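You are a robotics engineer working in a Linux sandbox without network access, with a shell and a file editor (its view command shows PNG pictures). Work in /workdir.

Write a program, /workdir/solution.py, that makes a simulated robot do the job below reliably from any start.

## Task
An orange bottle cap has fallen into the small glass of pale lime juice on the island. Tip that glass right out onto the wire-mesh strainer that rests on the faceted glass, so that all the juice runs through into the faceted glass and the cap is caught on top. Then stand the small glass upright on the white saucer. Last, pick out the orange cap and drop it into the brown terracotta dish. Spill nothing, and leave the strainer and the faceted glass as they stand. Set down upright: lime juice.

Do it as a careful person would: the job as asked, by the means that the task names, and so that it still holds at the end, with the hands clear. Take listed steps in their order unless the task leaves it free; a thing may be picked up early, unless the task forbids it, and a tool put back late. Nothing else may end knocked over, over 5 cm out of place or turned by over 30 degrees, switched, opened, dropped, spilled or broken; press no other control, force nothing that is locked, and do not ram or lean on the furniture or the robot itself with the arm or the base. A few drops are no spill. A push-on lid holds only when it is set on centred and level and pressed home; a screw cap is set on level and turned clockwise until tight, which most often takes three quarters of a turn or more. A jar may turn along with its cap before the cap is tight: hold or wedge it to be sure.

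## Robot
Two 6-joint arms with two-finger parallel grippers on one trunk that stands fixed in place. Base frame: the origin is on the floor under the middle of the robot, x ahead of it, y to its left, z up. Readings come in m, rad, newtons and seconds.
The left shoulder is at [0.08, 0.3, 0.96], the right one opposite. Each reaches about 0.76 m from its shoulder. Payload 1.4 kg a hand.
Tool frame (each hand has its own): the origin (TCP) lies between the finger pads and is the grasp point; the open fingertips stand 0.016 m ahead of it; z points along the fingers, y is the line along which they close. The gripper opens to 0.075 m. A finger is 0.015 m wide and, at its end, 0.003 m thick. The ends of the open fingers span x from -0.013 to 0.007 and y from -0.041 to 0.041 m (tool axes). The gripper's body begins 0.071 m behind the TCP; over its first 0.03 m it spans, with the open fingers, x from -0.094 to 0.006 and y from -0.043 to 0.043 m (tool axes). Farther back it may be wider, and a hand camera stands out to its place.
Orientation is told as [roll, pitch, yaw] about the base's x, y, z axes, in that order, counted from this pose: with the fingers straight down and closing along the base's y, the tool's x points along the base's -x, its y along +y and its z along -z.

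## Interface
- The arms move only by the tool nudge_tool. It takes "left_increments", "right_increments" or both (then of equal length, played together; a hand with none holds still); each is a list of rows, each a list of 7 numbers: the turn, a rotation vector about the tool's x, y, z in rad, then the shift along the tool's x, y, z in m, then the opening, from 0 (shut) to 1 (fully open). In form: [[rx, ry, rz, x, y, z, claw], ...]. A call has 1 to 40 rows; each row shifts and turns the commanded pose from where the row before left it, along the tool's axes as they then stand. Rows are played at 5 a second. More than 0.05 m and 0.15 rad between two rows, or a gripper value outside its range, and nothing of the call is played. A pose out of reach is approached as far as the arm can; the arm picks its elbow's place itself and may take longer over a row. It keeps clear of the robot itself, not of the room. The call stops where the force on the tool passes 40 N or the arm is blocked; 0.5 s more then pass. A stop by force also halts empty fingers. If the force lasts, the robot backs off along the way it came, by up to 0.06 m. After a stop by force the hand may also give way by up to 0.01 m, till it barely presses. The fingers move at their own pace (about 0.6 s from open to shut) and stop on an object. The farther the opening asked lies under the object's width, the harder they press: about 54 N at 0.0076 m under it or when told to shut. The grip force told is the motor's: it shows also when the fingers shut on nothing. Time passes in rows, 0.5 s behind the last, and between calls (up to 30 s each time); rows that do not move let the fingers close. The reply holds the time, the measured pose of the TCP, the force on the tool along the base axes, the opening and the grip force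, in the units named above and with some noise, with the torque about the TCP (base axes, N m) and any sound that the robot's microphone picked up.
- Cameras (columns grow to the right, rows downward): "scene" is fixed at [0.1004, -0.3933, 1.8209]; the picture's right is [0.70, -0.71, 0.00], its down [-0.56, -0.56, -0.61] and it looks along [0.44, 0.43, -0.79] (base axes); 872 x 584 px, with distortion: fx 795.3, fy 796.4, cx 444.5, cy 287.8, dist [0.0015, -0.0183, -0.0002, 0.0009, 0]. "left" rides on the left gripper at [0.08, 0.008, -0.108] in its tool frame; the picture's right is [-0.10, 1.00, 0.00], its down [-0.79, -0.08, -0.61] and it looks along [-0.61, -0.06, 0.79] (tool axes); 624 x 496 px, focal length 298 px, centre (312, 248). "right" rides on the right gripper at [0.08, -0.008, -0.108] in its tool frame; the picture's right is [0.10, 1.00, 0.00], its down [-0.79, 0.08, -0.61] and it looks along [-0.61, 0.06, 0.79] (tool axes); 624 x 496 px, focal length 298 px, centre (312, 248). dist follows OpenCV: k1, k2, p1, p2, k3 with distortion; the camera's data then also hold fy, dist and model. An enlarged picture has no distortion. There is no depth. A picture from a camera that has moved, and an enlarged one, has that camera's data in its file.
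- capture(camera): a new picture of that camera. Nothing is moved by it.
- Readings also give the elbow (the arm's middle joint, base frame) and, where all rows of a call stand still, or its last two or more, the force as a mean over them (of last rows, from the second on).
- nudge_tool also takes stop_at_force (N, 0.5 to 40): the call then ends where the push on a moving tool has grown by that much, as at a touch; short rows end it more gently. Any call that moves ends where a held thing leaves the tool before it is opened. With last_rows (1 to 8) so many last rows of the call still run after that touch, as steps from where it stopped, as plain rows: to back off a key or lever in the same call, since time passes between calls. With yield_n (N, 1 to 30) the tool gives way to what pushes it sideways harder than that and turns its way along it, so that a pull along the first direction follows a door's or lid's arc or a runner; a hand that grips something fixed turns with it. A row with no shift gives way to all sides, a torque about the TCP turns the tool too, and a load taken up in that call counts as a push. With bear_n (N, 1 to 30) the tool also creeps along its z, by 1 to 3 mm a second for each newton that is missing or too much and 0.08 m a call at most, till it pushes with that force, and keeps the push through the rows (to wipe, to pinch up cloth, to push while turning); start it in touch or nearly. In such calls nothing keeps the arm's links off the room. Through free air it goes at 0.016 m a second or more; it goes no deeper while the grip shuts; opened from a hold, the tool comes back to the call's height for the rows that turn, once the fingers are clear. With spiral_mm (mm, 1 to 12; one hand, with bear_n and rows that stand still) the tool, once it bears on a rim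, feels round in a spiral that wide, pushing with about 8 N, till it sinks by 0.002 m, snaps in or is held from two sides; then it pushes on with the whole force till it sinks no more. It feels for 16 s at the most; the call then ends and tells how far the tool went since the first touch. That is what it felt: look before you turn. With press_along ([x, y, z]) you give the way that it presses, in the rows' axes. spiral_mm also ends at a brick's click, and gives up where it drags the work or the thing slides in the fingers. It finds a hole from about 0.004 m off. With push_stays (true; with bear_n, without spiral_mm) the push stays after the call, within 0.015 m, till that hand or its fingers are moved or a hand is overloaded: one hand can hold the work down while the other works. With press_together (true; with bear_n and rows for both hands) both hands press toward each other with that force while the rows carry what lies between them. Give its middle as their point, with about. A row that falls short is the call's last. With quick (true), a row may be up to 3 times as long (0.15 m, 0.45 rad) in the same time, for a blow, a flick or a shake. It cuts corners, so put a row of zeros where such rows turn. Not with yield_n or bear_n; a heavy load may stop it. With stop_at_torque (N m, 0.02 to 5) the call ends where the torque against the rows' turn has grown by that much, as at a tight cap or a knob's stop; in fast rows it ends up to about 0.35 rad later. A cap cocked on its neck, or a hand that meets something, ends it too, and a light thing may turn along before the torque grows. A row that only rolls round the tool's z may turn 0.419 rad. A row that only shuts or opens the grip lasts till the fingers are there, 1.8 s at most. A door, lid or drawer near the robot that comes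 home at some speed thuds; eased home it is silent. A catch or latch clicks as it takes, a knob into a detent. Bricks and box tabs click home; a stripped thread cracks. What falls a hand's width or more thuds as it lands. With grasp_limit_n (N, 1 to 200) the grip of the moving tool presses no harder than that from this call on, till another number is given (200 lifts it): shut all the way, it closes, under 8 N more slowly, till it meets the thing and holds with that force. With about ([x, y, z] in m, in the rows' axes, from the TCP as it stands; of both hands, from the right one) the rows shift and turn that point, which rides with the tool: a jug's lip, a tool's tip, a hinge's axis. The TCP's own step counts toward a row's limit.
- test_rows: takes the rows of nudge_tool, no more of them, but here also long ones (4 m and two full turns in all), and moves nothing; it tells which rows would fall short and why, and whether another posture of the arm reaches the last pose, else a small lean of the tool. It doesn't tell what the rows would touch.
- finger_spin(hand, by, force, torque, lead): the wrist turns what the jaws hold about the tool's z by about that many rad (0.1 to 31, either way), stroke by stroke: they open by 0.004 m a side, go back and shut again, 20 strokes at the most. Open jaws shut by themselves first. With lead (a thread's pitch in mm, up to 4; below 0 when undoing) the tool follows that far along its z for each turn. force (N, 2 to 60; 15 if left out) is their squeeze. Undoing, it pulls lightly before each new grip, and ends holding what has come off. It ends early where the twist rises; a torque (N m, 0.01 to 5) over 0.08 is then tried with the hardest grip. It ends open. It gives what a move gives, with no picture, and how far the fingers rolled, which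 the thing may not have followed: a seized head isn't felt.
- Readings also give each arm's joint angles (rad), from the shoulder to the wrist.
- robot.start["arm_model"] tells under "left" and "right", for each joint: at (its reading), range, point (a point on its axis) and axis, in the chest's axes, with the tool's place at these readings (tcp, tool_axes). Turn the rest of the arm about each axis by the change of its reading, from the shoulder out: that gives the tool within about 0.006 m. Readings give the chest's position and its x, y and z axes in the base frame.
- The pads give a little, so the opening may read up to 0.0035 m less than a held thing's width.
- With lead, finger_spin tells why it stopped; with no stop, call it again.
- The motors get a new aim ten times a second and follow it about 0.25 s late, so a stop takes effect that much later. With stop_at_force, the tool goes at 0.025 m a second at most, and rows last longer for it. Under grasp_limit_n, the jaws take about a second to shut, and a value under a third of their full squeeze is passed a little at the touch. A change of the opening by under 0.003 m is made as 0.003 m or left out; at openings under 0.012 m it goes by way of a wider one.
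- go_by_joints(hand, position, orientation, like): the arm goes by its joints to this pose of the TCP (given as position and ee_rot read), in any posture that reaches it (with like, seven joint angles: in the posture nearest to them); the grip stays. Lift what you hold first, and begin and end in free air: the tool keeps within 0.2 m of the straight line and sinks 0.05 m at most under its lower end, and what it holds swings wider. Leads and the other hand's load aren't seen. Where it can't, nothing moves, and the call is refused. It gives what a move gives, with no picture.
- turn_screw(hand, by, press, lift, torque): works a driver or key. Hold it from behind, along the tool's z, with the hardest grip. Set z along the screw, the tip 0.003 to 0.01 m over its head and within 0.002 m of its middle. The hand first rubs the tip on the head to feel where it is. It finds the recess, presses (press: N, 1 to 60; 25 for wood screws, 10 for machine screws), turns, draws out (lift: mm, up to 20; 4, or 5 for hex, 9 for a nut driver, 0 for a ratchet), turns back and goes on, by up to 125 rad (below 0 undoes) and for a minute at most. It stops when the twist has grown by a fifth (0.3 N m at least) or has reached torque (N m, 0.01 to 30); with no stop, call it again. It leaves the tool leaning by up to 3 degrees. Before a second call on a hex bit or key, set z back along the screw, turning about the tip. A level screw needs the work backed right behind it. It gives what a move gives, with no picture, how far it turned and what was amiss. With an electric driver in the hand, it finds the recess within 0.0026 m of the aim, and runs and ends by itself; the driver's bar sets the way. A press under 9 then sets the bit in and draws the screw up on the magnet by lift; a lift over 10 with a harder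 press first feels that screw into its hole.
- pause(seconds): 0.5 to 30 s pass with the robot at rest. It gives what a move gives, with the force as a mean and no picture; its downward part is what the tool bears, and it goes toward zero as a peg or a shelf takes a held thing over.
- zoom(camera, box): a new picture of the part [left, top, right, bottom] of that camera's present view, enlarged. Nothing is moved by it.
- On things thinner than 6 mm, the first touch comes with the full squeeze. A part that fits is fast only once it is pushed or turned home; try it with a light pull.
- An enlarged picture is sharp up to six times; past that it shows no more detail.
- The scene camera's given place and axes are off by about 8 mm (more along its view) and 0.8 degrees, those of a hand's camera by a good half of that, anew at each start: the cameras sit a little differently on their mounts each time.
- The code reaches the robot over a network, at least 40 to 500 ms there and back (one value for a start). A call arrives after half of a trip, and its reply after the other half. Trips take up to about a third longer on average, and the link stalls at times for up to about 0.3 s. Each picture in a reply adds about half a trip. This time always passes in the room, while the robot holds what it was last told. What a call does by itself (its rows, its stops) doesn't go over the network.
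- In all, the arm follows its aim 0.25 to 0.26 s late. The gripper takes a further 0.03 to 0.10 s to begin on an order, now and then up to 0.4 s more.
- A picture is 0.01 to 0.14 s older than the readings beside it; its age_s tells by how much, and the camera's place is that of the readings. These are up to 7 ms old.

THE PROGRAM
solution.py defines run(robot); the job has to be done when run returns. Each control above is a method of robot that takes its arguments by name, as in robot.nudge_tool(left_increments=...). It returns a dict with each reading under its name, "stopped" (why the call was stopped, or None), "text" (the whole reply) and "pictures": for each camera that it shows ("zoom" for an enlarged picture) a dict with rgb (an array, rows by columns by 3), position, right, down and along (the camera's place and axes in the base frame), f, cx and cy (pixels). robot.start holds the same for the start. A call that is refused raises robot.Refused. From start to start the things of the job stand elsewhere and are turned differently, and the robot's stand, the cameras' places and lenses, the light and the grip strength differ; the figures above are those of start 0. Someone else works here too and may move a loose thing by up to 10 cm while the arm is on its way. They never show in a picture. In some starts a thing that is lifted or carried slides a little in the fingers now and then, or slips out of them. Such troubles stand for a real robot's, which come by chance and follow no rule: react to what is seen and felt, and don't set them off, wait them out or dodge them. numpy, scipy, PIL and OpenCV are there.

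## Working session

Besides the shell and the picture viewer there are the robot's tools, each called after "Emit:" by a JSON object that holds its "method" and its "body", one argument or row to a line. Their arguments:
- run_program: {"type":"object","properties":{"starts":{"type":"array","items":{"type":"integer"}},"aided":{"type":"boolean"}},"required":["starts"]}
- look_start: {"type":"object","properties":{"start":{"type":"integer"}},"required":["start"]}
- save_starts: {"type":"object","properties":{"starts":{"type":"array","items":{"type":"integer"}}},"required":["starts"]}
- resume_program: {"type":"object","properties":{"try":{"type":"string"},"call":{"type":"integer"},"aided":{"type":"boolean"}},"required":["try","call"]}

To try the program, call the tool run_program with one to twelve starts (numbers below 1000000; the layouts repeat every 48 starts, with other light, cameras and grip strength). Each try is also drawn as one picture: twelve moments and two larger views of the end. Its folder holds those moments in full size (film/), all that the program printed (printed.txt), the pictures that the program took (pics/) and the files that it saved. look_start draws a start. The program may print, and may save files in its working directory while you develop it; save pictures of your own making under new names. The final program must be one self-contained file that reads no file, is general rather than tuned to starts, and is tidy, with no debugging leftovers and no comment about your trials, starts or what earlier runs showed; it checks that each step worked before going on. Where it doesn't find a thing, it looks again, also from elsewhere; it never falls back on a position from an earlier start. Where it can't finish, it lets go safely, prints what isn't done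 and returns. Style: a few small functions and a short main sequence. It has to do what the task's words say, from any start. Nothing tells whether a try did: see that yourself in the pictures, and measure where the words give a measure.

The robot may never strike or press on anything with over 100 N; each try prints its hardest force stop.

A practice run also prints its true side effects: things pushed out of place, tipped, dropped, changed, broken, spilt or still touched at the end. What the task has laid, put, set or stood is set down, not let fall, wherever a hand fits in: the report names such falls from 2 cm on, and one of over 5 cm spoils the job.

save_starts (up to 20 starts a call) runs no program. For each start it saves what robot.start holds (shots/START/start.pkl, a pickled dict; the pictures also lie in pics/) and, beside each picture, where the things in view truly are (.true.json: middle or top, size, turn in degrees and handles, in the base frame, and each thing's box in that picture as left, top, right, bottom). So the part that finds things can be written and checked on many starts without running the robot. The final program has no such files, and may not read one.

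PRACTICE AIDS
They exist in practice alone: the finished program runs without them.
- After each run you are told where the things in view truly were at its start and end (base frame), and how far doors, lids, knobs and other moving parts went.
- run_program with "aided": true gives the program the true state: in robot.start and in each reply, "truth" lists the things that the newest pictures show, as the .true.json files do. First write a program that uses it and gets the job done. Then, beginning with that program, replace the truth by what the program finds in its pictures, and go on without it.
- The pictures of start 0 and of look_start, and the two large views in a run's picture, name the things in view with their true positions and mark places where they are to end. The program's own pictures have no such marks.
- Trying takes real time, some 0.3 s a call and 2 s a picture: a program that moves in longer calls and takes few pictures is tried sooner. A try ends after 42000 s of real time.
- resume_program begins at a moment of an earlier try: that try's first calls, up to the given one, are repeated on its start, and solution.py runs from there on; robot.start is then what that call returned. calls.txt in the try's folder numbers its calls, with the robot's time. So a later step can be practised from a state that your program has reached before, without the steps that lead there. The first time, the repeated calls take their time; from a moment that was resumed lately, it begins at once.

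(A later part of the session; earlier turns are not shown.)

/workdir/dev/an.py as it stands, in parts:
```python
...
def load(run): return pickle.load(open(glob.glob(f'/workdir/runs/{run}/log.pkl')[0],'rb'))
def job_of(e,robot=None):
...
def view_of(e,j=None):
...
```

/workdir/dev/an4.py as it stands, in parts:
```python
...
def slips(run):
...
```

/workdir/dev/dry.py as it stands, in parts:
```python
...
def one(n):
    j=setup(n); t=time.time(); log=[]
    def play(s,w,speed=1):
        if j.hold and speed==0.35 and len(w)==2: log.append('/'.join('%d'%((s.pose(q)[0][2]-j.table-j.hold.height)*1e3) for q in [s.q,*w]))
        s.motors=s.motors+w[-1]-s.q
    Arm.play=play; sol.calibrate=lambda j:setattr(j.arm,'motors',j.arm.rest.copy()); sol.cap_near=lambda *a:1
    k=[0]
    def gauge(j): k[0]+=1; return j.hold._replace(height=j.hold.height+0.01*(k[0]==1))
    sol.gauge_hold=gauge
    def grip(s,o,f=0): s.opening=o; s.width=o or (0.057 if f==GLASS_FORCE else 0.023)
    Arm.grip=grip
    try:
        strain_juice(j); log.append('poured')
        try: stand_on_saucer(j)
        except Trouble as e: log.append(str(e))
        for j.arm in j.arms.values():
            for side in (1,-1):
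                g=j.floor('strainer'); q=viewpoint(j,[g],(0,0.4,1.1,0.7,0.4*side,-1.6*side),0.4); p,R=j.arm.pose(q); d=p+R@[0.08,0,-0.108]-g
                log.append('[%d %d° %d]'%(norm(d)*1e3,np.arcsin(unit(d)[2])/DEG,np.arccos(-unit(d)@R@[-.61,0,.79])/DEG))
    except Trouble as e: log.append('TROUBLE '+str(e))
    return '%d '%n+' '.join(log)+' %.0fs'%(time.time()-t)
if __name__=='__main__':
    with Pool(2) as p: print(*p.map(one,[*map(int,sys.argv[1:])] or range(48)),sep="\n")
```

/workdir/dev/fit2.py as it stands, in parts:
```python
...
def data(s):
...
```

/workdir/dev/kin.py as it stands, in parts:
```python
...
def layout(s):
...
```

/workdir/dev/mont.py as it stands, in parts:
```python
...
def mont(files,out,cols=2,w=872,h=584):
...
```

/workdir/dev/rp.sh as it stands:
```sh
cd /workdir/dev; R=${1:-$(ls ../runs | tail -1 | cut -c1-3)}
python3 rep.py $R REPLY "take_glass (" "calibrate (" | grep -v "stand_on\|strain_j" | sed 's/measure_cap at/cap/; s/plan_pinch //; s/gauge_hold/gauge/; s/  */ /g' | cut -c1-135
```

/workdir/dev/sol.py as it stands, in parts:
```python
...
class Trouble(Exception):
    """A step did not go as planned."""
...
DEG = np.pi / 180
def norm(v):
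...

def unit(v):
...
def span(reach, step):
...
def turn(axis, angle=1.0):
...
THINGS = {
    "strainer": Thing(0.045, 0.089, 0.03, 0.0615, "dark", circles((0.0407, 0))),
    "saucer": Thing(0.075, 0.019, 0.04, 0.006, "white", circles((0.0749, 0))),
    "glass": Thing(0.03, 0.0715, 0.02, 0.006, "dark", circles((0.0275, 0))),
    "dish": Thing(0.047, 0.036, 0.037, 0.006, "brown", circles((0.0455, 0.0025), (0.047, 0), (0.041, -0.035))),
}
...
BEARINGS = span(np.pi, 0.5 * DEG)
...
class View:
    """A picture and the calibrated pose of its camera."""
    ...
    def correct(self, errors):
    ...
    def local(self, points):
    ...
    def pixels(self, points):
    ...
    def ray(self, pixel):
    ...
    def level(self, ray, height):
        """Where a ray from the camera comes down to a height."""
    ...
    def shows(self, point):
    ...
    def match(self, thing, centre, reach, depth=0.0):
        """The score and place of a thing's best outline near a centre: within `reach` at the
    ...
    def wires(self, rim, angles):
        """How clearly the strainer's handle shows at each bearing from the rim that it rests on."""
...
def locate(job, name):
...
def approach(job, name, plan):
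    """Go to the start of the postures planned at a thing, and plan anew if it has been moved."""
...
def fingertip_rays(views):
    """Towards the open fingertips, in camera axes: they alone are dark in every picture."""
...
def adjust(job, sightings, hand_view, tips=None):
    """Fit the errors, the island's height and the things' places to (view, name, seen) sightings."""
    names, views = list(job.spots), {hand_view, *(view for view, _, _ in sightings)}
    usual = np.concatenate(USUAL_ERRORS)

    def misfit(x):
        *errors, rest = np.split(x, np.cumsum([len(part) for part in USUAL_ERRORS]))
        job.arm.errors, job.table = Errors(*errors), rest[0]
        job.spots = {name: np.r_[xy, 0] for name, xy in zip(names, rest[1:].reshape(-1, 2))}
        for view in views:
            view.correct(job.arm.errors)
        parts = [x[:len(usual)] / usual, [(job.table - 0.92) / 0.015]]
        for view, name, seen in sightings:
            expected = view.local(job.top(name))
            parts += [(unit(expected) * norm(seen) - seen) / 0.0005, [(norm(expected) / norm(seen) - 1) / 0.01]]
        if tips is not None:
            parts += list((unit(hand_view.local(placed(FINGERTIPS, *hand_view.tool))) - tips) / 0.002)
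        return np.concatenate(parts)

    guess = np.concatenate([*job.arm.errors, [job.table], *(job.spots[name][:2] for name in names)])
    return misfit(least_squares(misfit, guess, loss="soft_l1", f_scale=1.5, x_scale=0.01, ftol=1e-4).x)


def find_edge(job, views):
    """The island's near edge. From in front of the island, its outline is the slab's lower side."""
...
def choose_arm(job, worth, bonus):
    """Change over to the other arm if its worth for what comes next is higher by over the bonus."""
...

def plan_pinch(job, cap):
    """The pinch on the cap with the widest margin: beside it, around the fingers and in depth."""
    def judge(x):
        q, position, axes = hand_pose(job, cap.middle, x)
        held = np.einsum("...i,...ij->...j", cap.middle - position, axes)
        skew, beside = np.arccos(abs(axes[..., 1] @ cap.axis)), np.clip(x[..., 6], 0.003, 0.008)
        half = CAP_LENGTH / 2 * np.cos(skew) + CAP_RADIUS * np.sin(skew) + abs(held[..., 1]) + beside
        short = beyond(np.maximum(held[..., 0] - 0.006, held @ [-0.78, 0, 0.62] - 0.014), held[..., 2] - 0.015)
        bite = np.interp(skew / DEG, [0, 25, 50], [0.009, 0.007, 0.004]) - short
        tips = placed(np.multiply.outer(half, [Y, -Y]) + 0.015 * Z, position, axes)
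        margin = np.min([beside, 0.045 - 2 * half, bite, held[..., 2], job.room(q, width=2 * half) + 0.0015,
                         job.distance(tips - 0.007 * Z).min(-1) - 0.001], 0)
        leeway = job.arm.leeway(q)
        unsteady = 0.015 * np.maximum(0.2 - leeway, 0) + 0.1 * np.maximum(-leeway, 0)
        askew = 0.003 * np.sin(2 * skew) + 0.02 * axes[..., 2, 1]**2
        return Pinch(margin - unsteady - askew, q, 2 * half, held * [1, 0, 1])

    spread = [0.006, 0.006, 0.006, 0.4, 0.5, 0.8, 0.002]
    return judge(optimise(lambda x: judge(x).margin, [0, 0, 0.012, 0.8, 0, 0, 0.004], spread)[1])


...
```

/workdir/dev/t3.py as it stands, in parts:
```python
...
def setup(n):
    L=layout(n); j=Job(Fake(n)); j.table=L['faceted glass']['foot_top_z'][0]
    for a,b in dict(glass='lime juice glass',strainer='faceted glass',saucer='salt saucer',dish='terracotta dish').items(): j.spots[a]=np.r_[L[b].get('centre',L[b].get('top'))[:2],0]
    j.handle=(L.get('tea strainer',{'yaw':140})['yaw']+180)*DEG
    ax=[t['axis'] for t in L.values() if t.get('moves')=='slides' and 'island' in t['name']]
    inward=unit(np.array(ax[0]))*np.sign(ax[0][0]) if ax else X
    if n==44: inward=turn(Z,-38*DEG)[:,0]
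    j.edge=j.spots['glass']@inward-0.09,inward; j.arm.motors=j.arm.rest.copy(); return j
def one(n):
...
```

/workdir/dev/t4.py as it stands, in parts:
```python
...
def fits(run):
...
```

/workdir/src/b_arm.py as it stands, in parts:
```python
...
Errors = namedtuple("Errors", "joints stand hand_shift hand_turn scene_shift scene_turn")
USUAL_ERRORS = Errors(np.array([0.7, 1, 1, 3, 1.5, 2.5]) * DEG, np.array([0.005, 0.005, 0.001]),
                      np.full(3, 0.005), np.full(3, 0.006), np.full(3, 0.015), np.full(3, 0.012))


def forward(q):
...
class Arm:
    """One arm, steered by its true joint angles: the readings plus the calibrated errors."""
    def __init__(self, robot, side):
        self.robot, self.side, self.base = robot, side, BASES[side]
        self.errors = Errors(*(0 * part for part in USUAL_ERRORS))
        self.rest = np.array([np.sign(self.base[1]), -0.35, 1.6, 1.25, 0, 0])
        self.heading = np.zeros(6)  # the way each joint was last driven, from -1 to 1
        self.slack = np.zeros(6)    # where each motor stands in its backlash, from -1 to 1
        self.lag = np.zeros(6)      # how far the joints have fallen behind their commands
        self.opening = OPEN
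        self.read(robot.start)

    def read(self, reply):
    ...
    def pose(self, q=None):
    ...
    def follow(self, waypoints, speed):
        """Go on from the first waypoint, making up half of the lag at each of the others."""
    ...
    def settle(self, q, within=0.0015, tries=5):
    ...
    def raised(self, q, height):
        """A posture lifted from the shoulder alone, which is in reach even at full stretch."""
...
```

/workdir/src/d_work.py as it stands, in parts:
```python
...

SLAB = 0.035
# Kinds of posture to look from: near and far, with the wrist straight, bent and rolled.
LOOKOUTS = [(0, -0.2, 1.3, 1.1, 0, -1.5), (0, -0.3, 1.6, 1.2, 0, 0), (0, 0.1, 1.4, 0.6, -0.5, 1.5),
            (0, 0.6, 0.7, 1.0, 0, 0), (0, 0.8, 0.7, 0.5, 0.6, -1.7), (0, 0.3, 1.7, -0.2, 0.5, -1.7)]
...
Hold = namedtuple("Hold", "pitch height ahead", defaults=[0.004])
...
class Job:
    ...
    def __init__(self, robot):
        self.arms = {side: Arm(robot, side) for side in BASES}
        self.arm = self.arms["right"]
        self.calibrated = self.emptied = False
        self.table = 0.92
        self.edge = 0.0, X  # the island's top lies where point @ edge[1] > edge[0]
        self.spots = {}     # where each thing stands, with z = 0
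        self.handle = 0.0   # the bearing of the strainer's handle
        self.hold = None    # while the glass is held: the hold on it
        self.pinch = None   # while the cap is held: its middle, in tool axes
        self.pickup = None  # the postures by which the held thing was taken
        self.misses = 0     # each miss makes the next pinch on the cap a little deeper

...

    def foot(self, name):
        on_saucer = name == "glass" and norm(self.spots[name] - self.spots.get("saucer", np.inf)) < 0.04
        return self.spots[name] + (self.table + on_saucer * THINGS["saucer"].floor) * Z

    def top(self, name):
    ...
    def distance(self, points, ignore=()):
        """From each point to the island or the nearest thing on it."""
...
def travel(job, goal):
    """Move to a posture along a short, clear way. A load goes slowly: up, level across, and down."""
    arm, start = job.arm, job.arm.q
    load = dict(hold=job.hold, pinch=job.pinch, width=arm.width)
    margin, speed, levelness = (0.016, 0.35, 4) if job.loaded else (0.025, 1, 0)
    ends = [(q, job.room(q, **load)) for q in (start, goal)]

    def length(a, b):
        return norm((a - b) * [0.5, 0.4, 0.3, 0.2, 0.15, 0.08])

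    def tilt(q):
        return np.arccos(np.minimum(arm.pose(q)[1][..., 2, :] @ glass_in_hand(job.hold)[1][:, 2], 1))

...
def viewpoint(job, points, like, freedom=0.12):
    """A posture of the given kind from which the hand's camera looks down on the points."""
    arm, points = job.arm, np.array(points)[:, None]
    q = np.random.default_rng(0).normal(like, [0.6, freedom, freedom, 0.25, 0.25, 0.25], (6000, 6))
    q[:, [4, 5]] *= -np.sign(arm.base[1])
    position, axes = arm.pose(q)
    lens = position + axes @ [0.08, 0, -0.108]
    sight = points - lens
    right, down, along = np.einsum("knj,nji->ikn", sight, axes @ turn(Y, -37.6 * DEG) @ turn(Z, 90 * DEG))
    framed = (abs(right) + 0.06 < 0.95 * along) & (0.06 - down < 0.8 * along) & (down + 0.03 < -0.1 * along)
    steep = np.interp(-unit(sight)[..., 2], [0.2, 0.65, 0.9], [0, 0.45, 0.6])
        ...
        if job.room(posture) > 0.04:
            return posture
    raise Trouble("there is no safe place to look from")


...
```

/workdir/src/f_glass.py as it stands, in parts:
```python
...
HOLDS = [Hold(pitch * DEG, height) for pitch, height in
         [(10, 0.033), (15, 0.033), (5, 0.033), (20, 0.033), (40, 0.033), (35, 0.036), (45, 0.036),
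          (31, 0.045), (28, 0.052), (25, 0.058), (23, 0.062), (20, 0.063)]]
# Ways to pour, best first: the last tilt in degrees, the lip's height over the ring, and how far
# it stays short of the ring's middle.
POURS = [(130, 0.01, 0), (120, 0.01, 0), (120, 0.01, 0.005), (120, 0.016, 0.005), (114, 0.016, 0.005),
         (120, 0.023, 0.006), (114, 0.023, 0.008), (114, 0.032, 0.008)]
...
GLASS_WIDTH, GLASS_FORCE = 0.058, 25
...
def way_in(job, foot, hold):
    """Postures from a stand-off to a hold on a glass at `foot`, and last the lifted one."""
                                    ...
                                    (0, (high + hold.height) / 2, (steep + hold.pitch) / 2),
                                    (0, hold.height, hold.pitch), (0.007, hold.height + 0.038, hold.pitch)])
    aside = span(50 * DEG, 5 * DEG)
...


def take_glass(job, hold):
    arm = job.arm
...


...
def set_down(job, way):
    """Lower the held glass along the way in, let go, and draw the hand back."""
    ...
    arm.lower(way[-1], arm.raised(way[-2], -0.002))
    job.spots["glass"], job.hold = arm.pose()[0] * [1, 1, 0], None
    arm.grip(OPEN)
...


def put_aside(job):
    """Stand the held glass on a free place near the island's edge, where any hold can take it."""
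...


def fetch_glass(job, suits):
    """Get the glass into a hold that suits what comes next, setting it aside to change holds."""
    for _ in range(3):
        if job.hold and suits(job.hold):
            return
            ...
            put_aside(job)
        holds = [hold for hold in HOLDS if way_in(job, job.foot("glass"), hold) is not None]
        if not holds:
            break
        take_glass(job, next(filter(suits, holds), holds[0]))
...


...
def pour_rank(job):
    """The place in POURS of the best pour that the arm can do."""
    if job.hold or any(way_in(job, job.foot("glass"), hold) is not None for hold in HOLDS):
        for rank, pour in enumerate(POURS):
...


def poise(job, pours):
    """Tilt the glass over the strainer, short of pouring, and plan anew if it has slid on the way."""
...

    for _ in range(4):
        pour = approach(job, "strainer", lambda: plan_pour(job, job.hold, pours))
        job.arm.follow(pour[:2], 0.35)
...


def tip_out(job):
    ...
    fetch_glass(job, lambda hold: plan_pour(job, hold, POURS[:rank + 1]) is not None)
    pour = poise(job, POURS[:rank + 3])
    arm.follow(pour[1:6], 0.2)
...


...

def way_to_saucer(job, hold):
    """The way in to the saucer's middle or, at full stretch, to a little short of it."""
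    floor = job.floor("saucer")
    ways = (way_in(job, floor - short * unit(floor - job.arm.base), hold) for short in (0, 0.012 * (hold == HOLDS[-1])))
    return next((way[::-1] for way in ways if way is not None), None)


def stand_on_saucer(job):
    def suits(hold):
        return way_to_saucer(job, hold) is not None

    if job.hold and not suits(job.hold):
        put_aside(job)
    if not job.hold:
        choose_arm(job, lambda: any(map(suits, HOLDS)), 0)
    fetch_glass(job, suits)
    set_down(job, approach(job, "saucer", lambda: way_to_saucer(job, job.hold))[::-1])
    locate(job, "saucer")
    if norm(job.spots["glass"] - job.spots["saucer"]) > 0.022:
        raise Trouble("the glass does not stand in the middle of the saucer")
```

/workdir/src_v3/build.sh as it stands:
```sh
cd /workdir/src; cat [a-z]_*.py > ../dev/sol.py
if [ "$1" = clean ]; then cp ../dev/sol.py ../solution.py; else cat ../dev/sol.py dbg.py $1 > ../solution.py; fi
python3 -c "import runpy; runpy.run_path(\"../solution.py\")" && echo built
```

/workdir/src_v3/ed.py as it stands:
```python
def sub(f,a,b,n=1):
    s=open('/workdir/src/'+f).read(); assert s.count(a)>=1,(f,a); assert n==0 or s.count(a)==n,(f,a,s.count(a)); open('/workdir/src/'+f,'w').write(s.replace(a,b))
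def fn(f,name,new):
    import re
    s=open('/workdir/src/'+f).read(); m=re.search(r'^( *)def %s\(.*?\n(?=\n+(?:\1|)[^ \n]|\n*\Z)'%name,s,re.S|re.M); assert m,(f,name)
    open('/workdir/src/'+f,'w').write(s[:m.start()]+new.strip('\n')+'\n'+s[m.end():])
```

```bash
cd /workdir/src && grep -B2 -A1 "no safe" ../runs/028_start57/dbg.txt | cut -c1-100; python3 - <<'E'
from ed import *
sub('d_work.py','(0.016, 0.35, 4)','(0.014, 0.35, 4)')
sub('d_work.py','''    raise Trouble("there is no safe place to look from")
''','''    if freedom > 0.5:
        raise Trouble("there is no safe place to look from")
    return viewpoint(job, points[:, 0], like, 2 * freedom)
''')
sub('d_work.py','''        self.pinch = None ''','''        self.squeeze = 0.0  # how hard the fingers pressed on the glass when they took it
        self.pinch = None ''')
sub('f_glass.py','''(23, 0.062), (20, 0.063)]]
''','''(23, 0.062), (20, 0.063), (42, 0.059)]]
# With the hand tipped up, the last hold sets the glass down foot first, and so reaches the farthest.
FOOT_FIRST = Hold(20 * DEG, 0.063, 0.027)
''')
sub('f_glass.py','(0.007, hold.height + 0.038, hold.pitch)','(0.004, hold.height + 0.02, hold.pitch)')
fn('f_glass.py','take_glass','''
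def holds_in_reach(job):
    return [hold for hold in HOLDS if way_in(job, job.foot("glass"), hold) is not None]


def take_glass(job, hold):
    """The fingers aim only just under the glass's width, so they cannot flick it over if it slips."""
    arm = job.arm
    way = approach(job, "glass", lambda: way_in(job, job.foot("glass"), hold))
    arm.follow(way[:-1], 0.5)
    arm.settle(way[-2])
    arm.grip(0, GLASS_FORCE)
    if abs(arm.width - GLASS_WIDTH) > 0.006:
        raise Trouble("the fingers missed the glass")
    arm.grip(arm.width - 0.003, GLASS_FORCE)
    job.hold, job.pickup, job.squeeze = hold, way, arm.squeeze
    del job.spots["glass"]
    arm.play([way[-1]], 0.2)
    arm.settle(way[-1], 0.003, 2)


def lift_glass(job):
    """Raise the glass a little further, and make sure that it comes along."""
    arm = job.arm
    arm.settle(arm.raised(arm.q, 0.018), 0.003, 3)
    if arm.squeeze < job.squeeze - 10:
        arm.settle(arm.raised(arm.q, job.table + 0.064 - arm.pose()[0][2]), 0.004, 2)
        job.leave_glass()
        raise Trouble("the fingers slid up the glass")
''')
sub('d_work.py','''    def foot(self, name):''','''    def leave_glass(self):
        self.spots["glass"], self.hold = self.arm.pose()[0] * [1, 1, 0], None

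    def foot(self, name):''')
sub('f_glass.py','job.spots["glass"], job.hold = arm.pose()[0] * [1, 1, 0], None','job.leave_glass()')
sub('z_main.py','job.spots["glass"], job.hold = arm.pose()[0] * [1, 1, 0], None','job.leave_glass()')
fn('f_glass.py','put_aside','''
def way_to_edge(job, toward):
    """The way in to the free place nearest a point along the island's edge, where any hold fits."""
    (offset, inward), here = job.edge, job.arm.pose(job.pickup[-1])[0]
    along = np.cross(Z, inward)
    feet = (offset + 0.085) * inward + np.outer(here @ along + span(0.3, 0.02), along) + job.table * Z
    for foot in feet[np.argsort(norm(feet - toward) + 0.5 * norm(feet - here))]:
        if job.distance(foot + 0.08 * Z) > 0.07:
            ways = [way_in(job, foot, hold) for hold in (job.hold, HOLDS[0])]
            if all(way is not None for way in ways):
                return ways[0]
    return job.pickup


def put_aside(job):
    way = way_to_edge(job, job.arm.pose(job.pickup[-1])[0])
    travel(job, way[-1])
    set_down(job, way)
''')
sub('f_glass.py','''        holds = [hold for hold in HOLDS if way_in(job, job.foot("glass"), hold) is not None]
        if not holds:
''','''        holds = holds_in_reach(job)
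        if not holds or not any(map(suits, HOLDS)):
''')
sub('f_glass.py','''    for _ in range(3):
        if job.hold and suits''','''    for _ in range(4):
        if job.hold and suits''')
sub('f_glass.py','any(way_in(job, job.foot("glass"), hold) is not None for hold in HOLDS)','holds_in_reach(job)')
sub('f_glass.py','''    pour = poise(job, POURS''','''    travel(job, way_to_edge(job, job.foot("strainer"))[-1])
    lift_glass(job)
    pour = poise(job, POURS''')
fn('f_glass.py','way_to_saucer','''
def way_to_saucer(job, hold):
    """The way down to the saucer's middle or, at full stretch, to a little short of it."""
    floor = job.floor("saucer")
    hold, shorts = (FOOT_FIRST, np.linspace(0, 0.028, 8)) if hold == HOLDS[-1] else (hold, [0, 0.005])
    ways = (way_in(job, floor - short * unit(floor - job.arm.base), hold) for short in shorts)
    return next((way[::-1] for way in ways if way is not None), None)
''')
fn('f_glass.py','stand_on_saucer','''
def stand_on_saucer(job):
    def suits(hold):
        return way_to_saucer(job, hold) is not None

    def worth():
        able = bool(holds_in_reach(job)) and any(map(suits, HOLDS))
        return able - max(norm(job.floor("saucer") - job.arm.base), 0.7)

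    if job.hold and not suits(job.hold):
        put_aside(job)
    if not job.hold:
        choose_arm(job, worth, 0.025)
    fetch_glass(job, suits)
    lift_glass(job)
    set_down(job, approach(job, "saucer", lambda: way_to_saucer(job, job.hold))[::-1])
    locate(job, "saucer")
    if norm(job.spots["glass"] - job.spots["saucer"]) > 0.03:
        raise Trouble("the glass does not stand in the middle of the saucer")
''')
E
sh build.sh; tail -30 f_glass.py | head -12; cd ../dev; python3 - <<'E'
s=open('dry.py').read()
a=s.index("        for j.arm in j.arms.values():"); b=s.index("    except Trouble as e: log.append('TROUBLE")
s=s[:a]+s[b:]
s=s.replace("    Arm.grip=grip\n","    Arm.grip=grip\n    def tg(j,h): log.append('%s%d'%(j.arm.side[0].upper(),round(h.pitch/DEG))); take_glass(j,h)\n    sol.take_glass=tg\n    def lg(j): log.append('(%d)'%(norm(j.arm.pose()[0]-j.arm.pose(j.pickup[-1])[0])*100)); lift_glass(j)\n    sol.lift_glass=lg\n").replace("log.append('poured')","log.append('|')").replace("+' %.0fs'%(time.time()-t)","")
s=s.replace("or range(48)","or sorted({tuple(np.round(layout(n)['faceted glass']['centre'][:2],2)):n for n in sorted(map(int,__import__('os').listdir('../shots')))[::-1]}.values())")
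open('dry.py','w').write(s)
s=open('t3.py').read().replace("if n==44: inward=turn(Z,-38*DEG)[:,0]","if n==44: inward=turn(Z,-38*DEG)[:,0]\n    else: inward=turn(Z,(L['lime juice glass']['yaw']+90)*DEG)[:,0]"); open('t3.py','w').write(s)
E
python3 dry.py > /tmp/dry.txt 2>&1; head -8 /tmp/dry.txt; grep -i "the\|R42\|L42" /tmp/dry.txt; grep -o "[0-9/]* ([0-9]*) [0-9/]* [0-9/]* [0-9/]* |" /tmp/dry.txt | cut -d' ' -f1,2 | sed 's/^[0-9]*\///' | tr '\n' ';'
```

```text
[11 9s] search dish True
[14 25s] adjust (6, 24.2, 6.95)
[14 25s] calibrate TROUBLE there is no safe place to look from
[22 38s] recover None
built


def way_to_saucer(job, hold):
    """The way down to the saucer's middle or, at full stretch, to a little short of it."""
    floor = job.floor("saucer")
    hold, shorts = (FOOT_FIRST, np.linspace(0, 0.028, 8)) if hold == HOLDS[-1] else (hold, [0, 0.005])
    ways = (way_in(job, floor - short * unit(floor - job.arm.base), hold) for short in shorts)
    return next((way[::-1] for way in ways if way is not None), None)


def stand_on_saucer(job):
    def suits(hold):
0 R10 20/20/20 (7) 37/117/123 113/125/122 123/123/90 | 9/21/20 R31 (0) 37/37/37
1 R10 20/20/19 (11) 37/117/123 113/125/122 123/123/89 | 10/22/20 R31 (0) 37/37/37
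2 R10 20/20/19 (13) 36/116/122 112/112/127 128/140/149 | 9/21/19 R31 (0) 37/37/37
3 R10 20/20/20 (0) 37/117/123 113/125/122 123/135/150 | 9/21/19 R31 (0) 37/37/37
4 R10 20/20/20 (11) 36/116/123 113/125/122 123/123/89 | 10/22/20 R31 (0) 37/37/38
5 R10 20/20/19 (9) 36/116/123 113/125/122 123/123/89 | 10/22/19 R31 (0) 37/37/37
6 R10 20/20/19 (1) 37/117/123 113/125/122 123/123/90 | 9/21/19 R31 (0) 37/37/37
7 R10 20/20/19 (13) 37/117/123 113/125/122 123/123/90 | 10/22/19 R31 (0) 37/37/37
46 R10 20/20/19 (5) 37/117/123 113/125/122 123/123/89 | 10/22/19 R42 (0) 37/37/42 the glass does not stand in the middle of the saucer
71 L10 20/20/20 (18) 38/118/123 TROUBLE there is no clear way for the arm
20/20 (7);20/19 (11);20/19 (13);20/20 (0);20/20 (11);20/19 (9);20/19 (1);20/19 (13);20/20 (11);20/20 (2);20/20 (11);20/20 (15);20/20 (19);20/20 (3);20/20 (13);20/19 (0);20/19 (1);20/20 (2);20/20 (4);20/20 (21);20/19 (3);20/20 (1);20/20 (13);20/20 (19);20/19 (15);20/19 (0);20/19 (18);20/20 (17);20/19 (9);20/20 (21);20/19 (17);20/19 (5);20/19 (7);20/19 (0);20/20 (7);20/20 (5);20/19 (3);20/19 (15);20/20 (13);20/20 (13);20/20 (9);20/20 (13);20/20 (15);20/20 (13);20/20 (9);20/20 (5);20/19 (5);20/19 (3);20/20 (11);20/19 (1);20/20 (3);20/19 (0);20/19 (1);20/20 (21);20/20 (18);20/19 (10);20/20 (5);20/19 (7);20/20 (5);20/20 (13);20/20 (9);20/20 (5);20/20 (11);20/19 (0);20/20 (17);20/20 (21);
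```

```bash
cd /workdir/dev; python3 - <<'E'
from an import *
from mont import mont
L=load('028_start57'); out=[]
for e in L[:16]:
    j=job_of(e); print(e['n'],e['call'],e['stack'][-2:],{k[:3]:v[:2].round(3).tolist() for k,v in j.spots.items()} if e['n']>12 else '',round(j.table,3),j.arm.errors.joints*1e3 if e['n']>14 else '')
    if e['call']=='capture' and e['kw']['camera']!='scene':
        v=view_of(e,j); im=v.data['rgb'].copy()
        for name in j.spots:
            s,p=v.match(THINGS[name],j.top(name),0.05,0.055); print(name,s,(p-j.top(name))*1e3)
            for q in v.pixels(p+THINGS[name].shape[::12]): cv2.circle(im,tuple(q.round().astype(int)),2,(0,0,255),-1)
        out.append(im)
mont(out,'/tmp/m.jpg',1,624,496)
E
```

```text
1 nudge_tool ['_run_code', 'play']  0.92 
2 nudge_tool ['_run_code', 'play']  0.92 
3 capture ['attempt', 'calibrate']  0.92 
4 capture ['locate', 'look_around']  0.92 
5 zoom ['search', 'zoom']  0.92 
6 capture ['locate', 'look_around']  0.92 
7 zoom ['search', 'zoom']  0.92 
8 capture ['locate', 'look_around']  0.92 
9 zoom ['search', 'zoom']  0.92 
10 capture ['locate', 'look_around']  0.92 
11 zoom ['search', 'zoom']  0.92 
12 nudge_tool ['travel', 'play']  0.92 
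13 nudge_tool ['settle', 'play'] {'str': [0.559, -0.156], 'sau': [0.699, -0.322], 'gla': [0.527, -0.25], 'dis': [0.627, 0.271]} 0.92 
14 capture ['attempt', 'calibrate'] {'str': [0.559, -0.156], 'sau': [0.699, -0.322], 'gla': [0.527, -0.25], 'dis': [0.627, 0.271]} 0.92 
strainer 0.49722728 [  1.8  -9.  -36. ]
saucer 0.18879957 [  7.   -6.4 -55.4]
glass 0.4986453 [-7.3 34.4 74.7]
dish 0.15734191 [ -6.6 -27.7 -28. ]
15 pause ['attempt', 'recover'] {'str': [0.577, 0.082], 'sau': [0.712, -0.085], 'gla': [0.543, -0.012], 'dis': [0.65, 0.509]} 1.194 [   3.4   -2.4    2.9 -755.1 -634.7 1036.3]
16 nudge_tool ['recover', 'grip'] {'str': [0.577, 0.082], 'sau': [0.712, -0.085], 'gla': [0.543, -0.012], 'dis': [0.65, 0.509]} 1.194 [   3.4   -2.4    2.9 -755.1 -634.7 1036.3]
```

View /tmp/m.jpg

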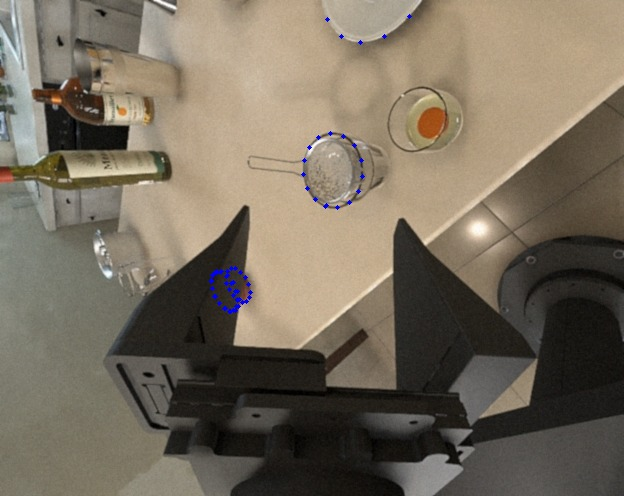

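```bash
cd /workdir/src && cp ../dev/sol.py ../dev/sol_old.py && python3 - <<'E'
from ed import *
fn('e_look.py','calibrate','''
def sight(job, view, name, reach):
    """A list with the sighting of a thing near its expected place, or an empty one."""
    view.correct(job.arm.errors)
    if view.shows(job.top(name)):
        score, place = view.match(THINGS[name], job.top(name), reach, reach + 0.005)
        if score > 0.38:
            return [(view, name, view.local(place))]
    return []


def calibrate(job):
    """Find the things, and measure the arm's and the cameras' errors against them."""
    job.spots, job.calibrated, job.table, job.arm.errors = {}, False, USUAL_HEIGHT, NO_ERRORS
    fixed = [locate(job, name) for name in THINGS]
    scene, views, sightings = View(job.arm, "scene"), [], []
    for like in LOOKOUTS:
        travel(job, viewpoint(job, [job.top(name) for name in ("strainer", *THINGS)], like))
        views.append(View(job.arm, job.arm.side))
        for names, reach in (("strainer", "saucer", "dish"), 0.05 if len(sightings) < 6 else 0.02), (["glass"], 0.02):
            sightings += [each for name in names for each in sight(job, views[-1], name, reach)]
            adjust(job, fixed + sightings, views[0])
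    tips = fingertip_rays(views)
    adjust(job, fixed + sightings, views[0], tips)
    sightings = [each for view in views for name in THINGS for each in sight(job, view, name, 0.006)]
    misfit = adjust(job, fixed + sightings, views[0], tips)
    if len(sightings) < 8 or np.percentile(abs(misfit), 80) > 2.2:
        raise Trouble("the cameras do not agree on where things stand")
    scene.correct(job.arm.errors)
    find_edge(job, [scene, *views])
    job.handle = BEARINGS[np.argmax(sum(view.wires(job.top("strainer"), BEARINGS) for view in (fixed[0][0], *views)))]
    job.calibrated = True
''')
sub('e_look.py','''        parts = [x[:len(usual)] / usual, [(job.table - 0.92) / 0.015]]
''','''        parts = []
''')
sub('e_look.py','''        return np.concatenate(parts)
''','''        gaps = np.concatenate(parts)
        softened = np.sign(gaps) * np.sqrt(4 * np.log1p(gaps**2 / 4))
        return np.r_[softened, x[:len(usual)] / usual, (job.table - USUAL_HEIGHT) / 0.015]
''')
sub('e_look.py','loss="soft_l1", f_scale=1.5, ','')
sub('d_work.py','SLAB = 0.035','USUAL_HEIGHT, SLAB = 0.92, 0.035')
sub('d_work.py','self.table = 0.92','self.table = USUAL_HEIGHT')
sub('b_arm.py','self.errors = Errors(*(0 * part for part in USUAL_ERRORS))','self.errors = NO_ERRORS')
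sub('b_arm.py','''np.full(3, 0.012))
''','''np.full(3, 0.012))
NO_ERRORS = Errors(*(0 * part for part in USUAL_ERRORS))
''')
E
sh build.sh; cd ../dev; cat > t22.py <<'E'
from an import *
import sol,time
from multiprocessing import Pool
RealView=View
def one(r):
    L=load(r[8:]); TR={}; res=[]
    for e in L:
        for k,v in e['truth'].items(): TR.setdefault(k,v)
    idx=[i for i,e in enumerate(L) if e['call']=='capture' and e['stack'][-1]=='calibrate' and e['kw']['camera']=='scene']
    for a in idx:
        E=L[a:a+45]; hand=[]
        for e in E[1:]:
            if e['call']=='capture' and e['stack'][-1]=='calibrate':
                if e['kw']['camera']=='scene': break
                hand.append(e)
        if len(hand)<6: continue
        j=job_of(L[a]); old=job_of(L[hand[5]['n']]); zs=[e for e in E if e['call']=='zoom' and e['n']<hand[0]['n']]
        if len(zs)!=4 or not old.calibrated: continue
        Z_=dict(zip(old.spots,zs)); hs=iter(hand)
        def loc(j,name):
            v=view_of(Z_[name],j); s,p=v.match(THINGS[name],v.level(v.ray(view_of(Z_[name],old).pixels(old.top(name))),old.top(name)[2]),0.006,0.04)
            j.spots[name]=v.level(p-v.place,j.table+THINGS[name].height)*[1,1,0]; return v,name,v.local(p)
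        sol.locate=loc; sol.travel=sol.viewpoint=lambda *a:0; sol.View=lambda arm,c:view_of(L[a] if c=='scene' else next(hs),j)
        t=time.time()
        try: calibrate(j)
        except Trouble as e: print(r,e)
        F=np.array(TR['faceted glass']['centre'])-0.045*Z; S=np.array(TR['salt saucer']['top']); D=np.array(TR['terracotta dish']['centre'])
        res.append([int(r[17:])]+[x*1e3 for k in (old,j) for x in (k.table-F[2],norm(k.spots['dish']-k.spots['saucer'])-norm((D-S)[:2]),k.arm.errors.joints[2])]+[time.time()-t])
    return res
with Pool(2) as p: R=np.array(sum(p.map(one,sorted(glob.glob('../runs/02[678]*')+glob.glob('../runs/033*'))),[]))
print(len(R),R.mean(0),R.std(0)); print(R[(abs(R[:,1]-R[:,4])>2.5)|(abs(R[:,4]+3)>7)])
E
python3 t22.py
```

```text
built
43 [61.4 -2.9  0.8  1.1 -2.9  0.9  0.8  2.8] [11.   3.4  2.  15.6  3.3  2.  16.3  0.5]
[[ 61.  -15.5   0.9  21.6 -15.    1.   22.    2.9]
 [ 71.    9.7  -0.8 -72.    7.8  -1.6 -77.3   4.9]]
```

Emit:
{"method": "run_program", "body": {
  "starts": [71,46,57,140,139,124,118,170],
  "aided": true
}}

```text
start 71: the program ran to its end; ended at 490 s after 267 calls; force stops 0; side effects: none; picture: runs/034_start71/film.png
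truly, at the start (base frame, m): lime juice glass middle [0.566, -0.098, 0.957], turned -91.0 degrees; faceted glass middle [0.544, 0.212, 0.966], turned -4.0 degrees; salt saucer top [0.749, -0.053, 0.927], turned -18.0 degrees; bottle cap middle [0.566, -0.098, 0.939], turned -91.0 degrees; terracotta dish middle [0.665, 0.208, 0.94], turned 92.0 degrees; tea strainer middle [0.527, 0.256, 1.012], turned -72.0 degrees; right island unit drawer middle [0.725, -0.482, 0.784], slid to 0.0 (shut 0.0, open 0.475); left middle island unit door middle [0.543, 0.246, 0.513], turned to 0.0 degrees (shut 0.0, open 108.0); saucer middle [0.749, -0.053, 0.931], turned -18.0 degrees
truly, at the end (base frame, m): lime juice glass middle [0.757, -0.066, 0.963], turned -110.0 degrees; faceted glass middle [0.544, 0.212, 0.966], turned -4.0 degrees; salt saucer top [0.749, -0.053, 0.927], turned -18.0 degrees; bottle cap middle [0.662, 0.192, 0.942], turned 111.0 degrees; terracotta dish middle [0.665, 0.208, 0.94], turned 92.0 degrees; tea strainer middle [0.527, 0.254, 1.012], turned -72.0 degrees
truly, parts that move: right island unit drawer slides from 0 (shut) to 475 (open) mm: 0 at the start, 0 to 0 on the way, 0 at the end; left middle island unit door turns from 0 (shut) to 108 (open) degrees: 0 at the start, 0 to 0 on the way, 0 at the end; right middle island unit door turns from 0 (shut) to 108 (open) degrees: 0 at the start, 0 to 0 on the way, 0 at the end

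start 46: the program ran to its end; ended at 410 s after 214 calls; force stops 0; side effects: none; picture: runs/034_start46/film.png
truly, at the start (base frame, m): lime juice glass middle [0.62, -0.208, 0.955], turned -86.0 degrees; faceted glass middle [0.575, -0.027, 0.964], turned -104.0 degrees; salt saucer top [0.781, -0.248, 0.925], turned -155.0 degrees; terracotta dish middle [0.645, 0.327, 0.938], turned 87.0 degrees; tea strainer middle [0.621, -0.014, 1.01], turned -164.0 degrees; saucer middle [0.781, -0.248, 0.929], turned -155.0 degrees; right middle island unit door middle [0.584, -0.155, 0.511], turned to 0.0 degrees (shut 0.0, open 108.0); left middle island unit door middle [0.562, 0.132, 0.511], turned to 0.0 degrees (shut 0.0, open 108.0); top left island unit drawer middle [0.727, 0.582, 0.781], slid to 0.0 (shut 0.0, open 0.475)
truly, at the end (base frame, m): lime juice glass middle [0.778, -0.247, 0.961], turned -90.0 degrees; faceted glass middle [0.575, -0.027, 0.964], turned -104.0 degrees; salt saucer top [0.781, -0.248, 0.925], turned -155.0 degrees; bottle cap middle [0.628, 0.328, 0.937], turned 166.0 degrees; terracotta dish middle [0.645, 0.327, 0.938], turned 87.0 degrees
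truly, parts that move: right middle island unit door turns from 0 (shut) to 108 (open) degrees: 0 at the start, 0 to 0 on the way, 0 at the end; left middle island unit door turns from 0 (shut) to 108 (open) degrees: 0 at the start, 0 to 0 on the way, 0 at the end; top left island unit drawer slides from 0 (shut) to 475 (open) mm: 0 at the start, 0 to 0 on the way, 0 at the end; right island unit drawer slides from 0 (shut) to 475 (open) mm: 0 at the start, 0 to 0 on the way, 0 at the end; second left island unit drawer slides from 0 (shut) to 475 (open) mm: 0 at the start, 0 to 0 on the way, 0 at the end

start 57: the program ran to its end; ended at 348 s after 195 calls; force stops 0; side effects: none; picture: runs/034_start57/film.png
truly, at the start (base frame, m): lime juice glass middle [0.532, -0.257, 0.947], turned -90.0 degrees; faceted glass middle [0.564, -0.164, 0.956], turned -82.0 degrees; salt saucer top [0.702, -0.33, 0.917], turned 92.0 degrees; bottle cap middle [0.531, -0.257, 0.929], turned -90.0 degrees; terracotta dish middle [0.633, 0.253, 0.931], turned 30.0 degrees; tea strainer middle [0.603, -0.134, 1.002], turned -143.0 degrees; saucer middle [0.702, -0.33, 0.921], turned 92.0 degrees; right middle island unit door middle [0.5, -0.201, 0.503], turned to 0.0 degrees (shut 0.0, open 108.0)
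truly, at the end (base frame, m): lime juice glass middle [0.7, -0.332, 0.953], turned -107.0 degrees; faceted glass middle [0.564, -0.164, 0.956], turned -82.0 degrees; salt saucer top [0.702, -0.33, 0.917], turned 92.0 degrees; bottle cap middle [0.639, 0.253, 0.929], turned 104.0 degrees; terracotta dish middle [0.633, 0.253, 0.931], turned 30.0 degrees
truly, parts that move: right middle island unit door turns from 0 (shut) to 108 (open) degrees: 0 at the start, 0 to 0 on the way, 0 at the end

start 140: the program ran to its end; ended at 1151 s after 640 calls; force stops 0; side effects: none; picture: runs/034_start140/film.png
truly, at the start (base frame, m): lime juice glass middle [0.501, -0.258, 0.946], turned -128.0 degrees; faceted glass middle [0.65, -0.08, 0.955], turned -164.0 degrees; salt saucer top [0.555, -0.459, 0.916], turned -100.0 degrees; terracotta dish middle [0.811, 0.132, 0.93], turned 40.0 degrees; saucer middle [0.555, -0.459, 0.92], turned -100.0 degrees; lime half middle [0.502, -0.783, 0.941], turned -48.0 degrees; lime half middle [0.549, -0.748, 0.941], turned -128.0 degrees
truly, at the end (base frame, m): lime juice glass middle [0.556, -0.46, 0.952], turned -124.0 degrees; faceted glass middle [0.65, -0.08, 0.955], turned -164.0 degrees; salt saucer top [0.555, -0.459, 0.916], turned -100.0 degrees; bottle cap middle [0.652, -0.086, 0.987], turned -116.0 degrees; terracotta dish middle [0.811, 0.132, 0.93], turned 40.0 degrees; saucer middle [0.555, -0.459, 0.92], turned -100.0 degrees; sponge middle [0.344, -0.847, 0.926]; lime half middle [0.502, -0.783, 0.941], turned -48.0 degrees
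truly, parts that move: right middle island unit door turns from 0 (shut) to 108 (open) degrees: 0 at the start, 0 to 0 on the way, 0 at the end; right island unit drawer slides from 0 (shut) to 475 (open) mm: 0 at the start, 0 to 0 on the way, 0 at the end
Trouble: the strainer is out of reach.
Trouble: the strainer is out of reach.
Trouble: the strainer is out of reach.
Trouble: the strainer is out of reach.
Trouble: the fingers missed the cap.
Trouble: the fingers missed the cap.
Trouble: the fingers missed the cap.
Trouble: the fingers missed the cap.
Trouble: the fingers missed the cap.
Trouble: the fingers missed the cap.
Trouble: the fingers missed the cap.
Trouble: the fingers missed the cap.
Not done: put the cap in the dish.

start 139: the program ran to its end; ended at 288 s after 172 calls; force stops 0; side effects: none; picture: runs/034_start139/film.png
truly, at the start (base frame, m): lime juice glass middle [0.556, -0.198, 0.953], turned -89.0 degrees; faceted glass middle [0.68, 0.01, 0.962], turned 156.0 degrees; salt saucer top [0.713, -0.307, 0.923], turned -141.0 degrees; terracotta dish middle [0.534, 0.312, 0.936], turned 52.0 degrees; saucer middle [0.713, -0.307, 0.927], turned -141.0 degrees; tea strainer middle [0.685, -0.038, 1.008], turned 96.0 degrees; right middle island unit door middle [0.524, -0.143, 0.509], turned to 0.0 degrees (shut 0.0, open 108.0); right island unit drawer middle [0.73, -0.575, 0.78], slid to 0.0 (shut 0.0, open 0.475)
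truly, at the end (base frame, m): lime juice glass middle [0.714, -0.308, 0.959], turned -102.0 degrees; faceted glass middle [0.68, 0.01, 0.962], turned 156.0 degrees; salt saucer top [0.713, -0.307, 0.923], turned -141.0 degrees; bottle cap middle [0.527, 0.31, 0.939], turned -137.0 degrees; terracotta dish middle [0.534, 0.312, 0.936], turned 52.0 degrees
truly, parts that move: right middle island unit door turns from 0 (shut) to 108 (open) degrees: 0 at the start, 0 to 0 on the way, 0 at the end; right island unit drawer slides from 0 (shut) to 475 (open) mm: 0 at the start, 0 to 0 on the way, 0 at the end; top left island unit drawer slides from 0 (shut) to 475 (open) mm: 0 at the start, 0 to 0 on the way, 0 at the end

start 124: the program ran to its end; ended at 523 s after 262 calls; force stops 0; side effects: none; picture: runs/034_start124/film.png
truly, at the start (base frame, m): lime juice glass middle [0.562, -0.048, 0.949], turned -87.0 degrees; faceted glass middle [0.657, 0.121, 0.958], turned 28.0 degrees; salt saucer top [0.695, -0.174, 0.919], turned 0.0 degrees; terracotta dish middle [0.575, 0.277, 0.932], turned -142.0 degrees; tea strainer middle [0.617, 0.147, 1.004], turned -32.0 degrees; saucer middle [0.695, -0.174, 0.923], turned 0.0 degrees; right island unit drawer middle [0.749, -0.419, 0.776], slid to 0.0 (shut 0.0, open 0.475); left middle island unit door middle [0.513, 0.294, 0.505], turned to 0.0 degrees (shut 0.0, open 108.0)
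truly, at the end (base frame, m): lime juice glass middle [0.697, -0.173, 0.955], turned -113.0 degrees; faceted glass middle [0.657, 0.121, 0.958], turned 28.0 degrees; salt saucer top [0.695, -0.174, 0.919], turned 0.0 degrees; bottle cap middle [0.59, 0.277, 0.935], turned -178.0 degrees; terracotta dish middle [0.575, 0.277, 0.932], turned -142.0 degrees
truly, parts that move: right island unit drawer slides from 0 (shut) to 475 (open) mm: 0 at the start, 0 to 0 on the way, 0 at the end; left middle island unit door turns from 0 (shut) to 108 (open) degrees: 0 at the start, 0 to 0 on the way, 0 at the end; right middle island unit door turns from 0 (shut) to 108 (open) degrees: 0 at the start, 0 to 0 on the way, 0 at the end

start 118: the program ran to its end; ended at 281 s after 163 calls; force stops 0; side effects: none; picture: runs/034_start118/film.png
truly, at the start (base frame, m): lime juice glass middle [0.391, -0.274, 0.95], turned -94.0 degrees; faceted glass middle [0.482, -0.053, 0.959], turned -15.0 degrees; salt saucer top [0.577, -0.209, 0.92], turned -178.0 degrees; bottle cap middle [0.391, -0.274, 0.932], turned -94.0 degrees; terracotta dish middle [0.465, 0.231, 0.934], turned -11.0 degrees; tea strainer middle [0.47, -0.006, 1.005], turned -75.0 degrees; saucer middle [0.577, -0.209, 0.924], turned -178.0 degrees; right island unit drawer middle [0.532, -0.665, 0.777], slid to 0.0 (shut 0.0, open 0.475); top left island unit drawer middle [0.611, 0.493, 0.777], slid to 0.0 (shut 0.0, open 0.475); pint glass middle [0.738, 0.404, 0.989], turned -94.0 degrees
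truly, at the end (base frame, m): lime juice glass middle [0.575, -0.21, 0.956], turned -67.0 degrees; faceted glass middle [0.482, -0.053, 0.959], turned -15.0 degrees; bottle cap middle [0.473, 0.248, 0.936], turned -118.0 degrees; terracotta dish middle [0.465, 0.231, 0.934], turned -11.0 degrees
truly, parts that move: right island unit drawer slides from 0 (shut) to 475 (open) mm: 0 at the start, 0 to 0 on the way, 0 at the end; top left island unit drawer slides from 0 (shut) to 475 (open) mm: 0 at the start, 0 to 0 on the way, 0 at the end; right middle island unit door turns from 0 (shut) to 108 (open) degrees: 0 at the start, 0 to 0 on the way, 0 at the end

start 170: the program ran to its end; ended at 289 s after 153 calls; force stops 0; side effects: none; picture: runs/034_start170/film.png
truly, at the start (base frame, m): lime juice glass middle [0.416, -0.174, 0.961], turned -90.0 degrees; faceted glass middle [0.5, 0.091, 0.97], turned -63.0 degrees; salt saucer top [0.575, -0.31, 0.932], turned 72.0 degrees; bottle cap middle [0.416, -0.174, 0.943], turned -90.0 degrees; terracotta dish middle [0.415, 0.292, 0.945], turned -84.0 degrees; tea strainer middle [0.527, 0.132, 1.017], turned -123.0 degrees; saucer middle [0.575, -0.31, 0.935], turned 72.0 degrees; right island unit drawer middle [0.58, -0.555, 0.789], slid to 0.0 (shut 0.0, open 0.475)
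truly, at the end (base frame, m): lime juice glass middle [0.577, -0.309, 0.968], turned -104.0 degrees; faceted glass middle [0.5, 0.091, 0.97], turned -63.0 degrees; bottle cap middle [0.421, 0.309, 0.947], turned -122.0 degrees; terracotta dish middle [0.415, 0.292, 0.945], turned -84.0 degrees
truly, parts that move: right island unit drawer slides from 0 (shut) to 475 (open) mm: 0 at the start, 0 to 0 on the way, 0 at the end; right middle island unit door turns from 0 (shut) to 108 (open) degrees: 0 at the start, 0 to 0 on the way, 0 at the end; top left island unit drawer slides from 0 (shut) to 475 (open) mm: 0 at the start, 0 to 0 on the way, 0 at the end
```

```bash
cd /workdir/dev; cp -r ../src ../src_v4; grep "gauge\|take_glass\|measure_cap\|plan_pinch\|calibrate\|pour_rank" ../runs/034_start140/dbg.txt | sed 's/ [0-9]*s\]/]/; s/  */ /g; s/measure_cap at/cap/; s/plan_pinch //' | uniq | cut -c1-88 | head -42; python3 an.py 034_start71 150 200 | grep -B3 -A1 "set_do/grip" | cut -c1-70
```

```text
[28] calibrate ('right', '[-10.4 8.8 3.7 14.5 -8.7 41.8 6.2 -3.9 -0.1 3.6 2. -4.6 7.1 -1
[31] pour_rank 3
[31] pour_rank 0
[44] take_glass (10, 0.0578)
[53] gauge_hold 12 37 -7 (was 10 33) fit [ 2. -6.] 38 true [-4. -0.] 41
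[58] pour_rank 0
[80] take_glass (10, 0.0578)
[91] gauge_hold 13 28 7 (was 10 33) fit [-10. 5.] 37 true [-3. 0.] 40
[101] gauge_hold 25 36 8 (was 13 28) fit [-3. 7.] 32 true [-3. 0.] 42
[106] pour_rank 0
[130] take_glass (10, 0.0583)
[141] gauge_hold 5 36 -6 (was 10 33) fit [ 1. -6.] 43 true [-4. 2.] 40
[147] pour_rank 0
[171] take_glass (10, 0.0585)
[181] gauge_hold 15 42 -1 (was 10 33) fit [6. 0.] 36 true [-1. 1.] 40
[186] pour_rank 0
[209] take_glass (10, 0.0589)
[220] gauge_hold 14 36 -1 (was 10 33) fit [ 0. -1.] 36 true [-6. 0.] 40
[228] gauge_hold 15 37 -0 (was 14 36) fit [ 1. -0.] 39 true [-6. 0.] 43
[265] take_glass (31, 0.0578)
[299] cap [ 7.8 -2. 77.1] axis 142 el 1 true [ 9. -2. 78.] axis 143 tilt 90
[299] left margin 0.2 w 37.2 held [ 9.7 0. 14.9] pitch 22 tilt 2 skew 89
[299] right margin 2.9 w 36.2 held [11.2 -0. 17.3] pitch 33 tilt -1 skew 2
[326] calibrate ('left', '[-11.6 3.1 2.5 -34.7 -20.9 -5.2 3.3 -0.7 -0.1 4.7 3.5 -5.4 -0.
[344] cap [ 9.1 -1.1 77.1] axis 143 el 0 true [ 9. -2. 78.] axis 143 tilt 90
[344] left margin -0.6 w 39.6 held [10.1 -0. 16.6] pitch 20 tilt 4 skew 89
[384] cap [ 8.8 -1.5 77.2] axis 142 el 0 true [ 9. -2. 78.] axis 143 tilt 90
[384] left margin -0.5 w 38.4 held [10.4 0. 14.4] pitch 20 tilt 2 skew 89
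[384] right margin 3.0 w 38.6 held [11. -0. 17.7] pitch 31 tilt -1 skew 1
[384] left margin -0.5 w 38.4 held [10.4 0. 14.4] pitch 20 tilt 2 skew 89
[418] cap [ 6.7 -2.3 77.2] axis 143 el 0 true [ 7. -3. 77.] axis 144 tilt 90
[418] left margin -0.1 w 37.6 held [10.1 -0. 14.9] pitch 20 tilt 2 skew 89
[418] right margin 2.9 w 37.5 held [11. -0. 16.5] pitch 33 tilt -3 skew 4
[418] left margin -0.1 w 37.6 held [10.1 -0. 14.9] pitch 20 tilt 2 skew 89
[458] cap [ 1.8 3.2 77.2] axis 147 el 1 true [ 3. 2. 78.] axis 148 tilt 90
[458] left margin -0.6 w 37.4 held [10.2 0. 16.7] pitch 22 tilt 2 skew 89
[458] right margin 3.5 w 31.2 held [11.3 -0. 15.8] pitch 28 tilt 0 skew 0
[458] left margin -0.6 w 37.4 held [10.2 0. 16.7] pitch 22 tilt 2 skew 89
[500] calibrate ('left', '[-13.1 0.1 1.2 -34.6 -25. -2.6 4.2 -0.7 -0.1 4.7 2.8 -4.3 -0.5
[518] cap [ 2. -0.9 76.8] axis 147 el 0 true [ 3. -2. 77.] axis 150 tilt 90
[518] left margin -0.4 w 37.3 held [10.4 0. 15.7] pitch 21 tilt 0 skew 89
[518] right margin 3.0 w 30.2 held [11.5 -0. 16.4] pitch 28 tilt 0 skew 0
163 314s settle/play w55.9 G [ 190 -289   54] tilt 20 err [ 15 -11 -17
166 316s follow/play w55.9 G [ 196 -284   46] tilt 22 err [ 15 -11 -17
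167 316s lower/play w55.9 G [ 199 -283   46] tilt 22 err [ 16 -11 -19]
168 318s set_do/grip w75.0 G [ 213 -278   42] tilt 0 cap [-3  6 77] 90
169 320s set_do/play w75.0 G [ 213 -278   42] tilt 0 cap [-3  6 77] 90
```

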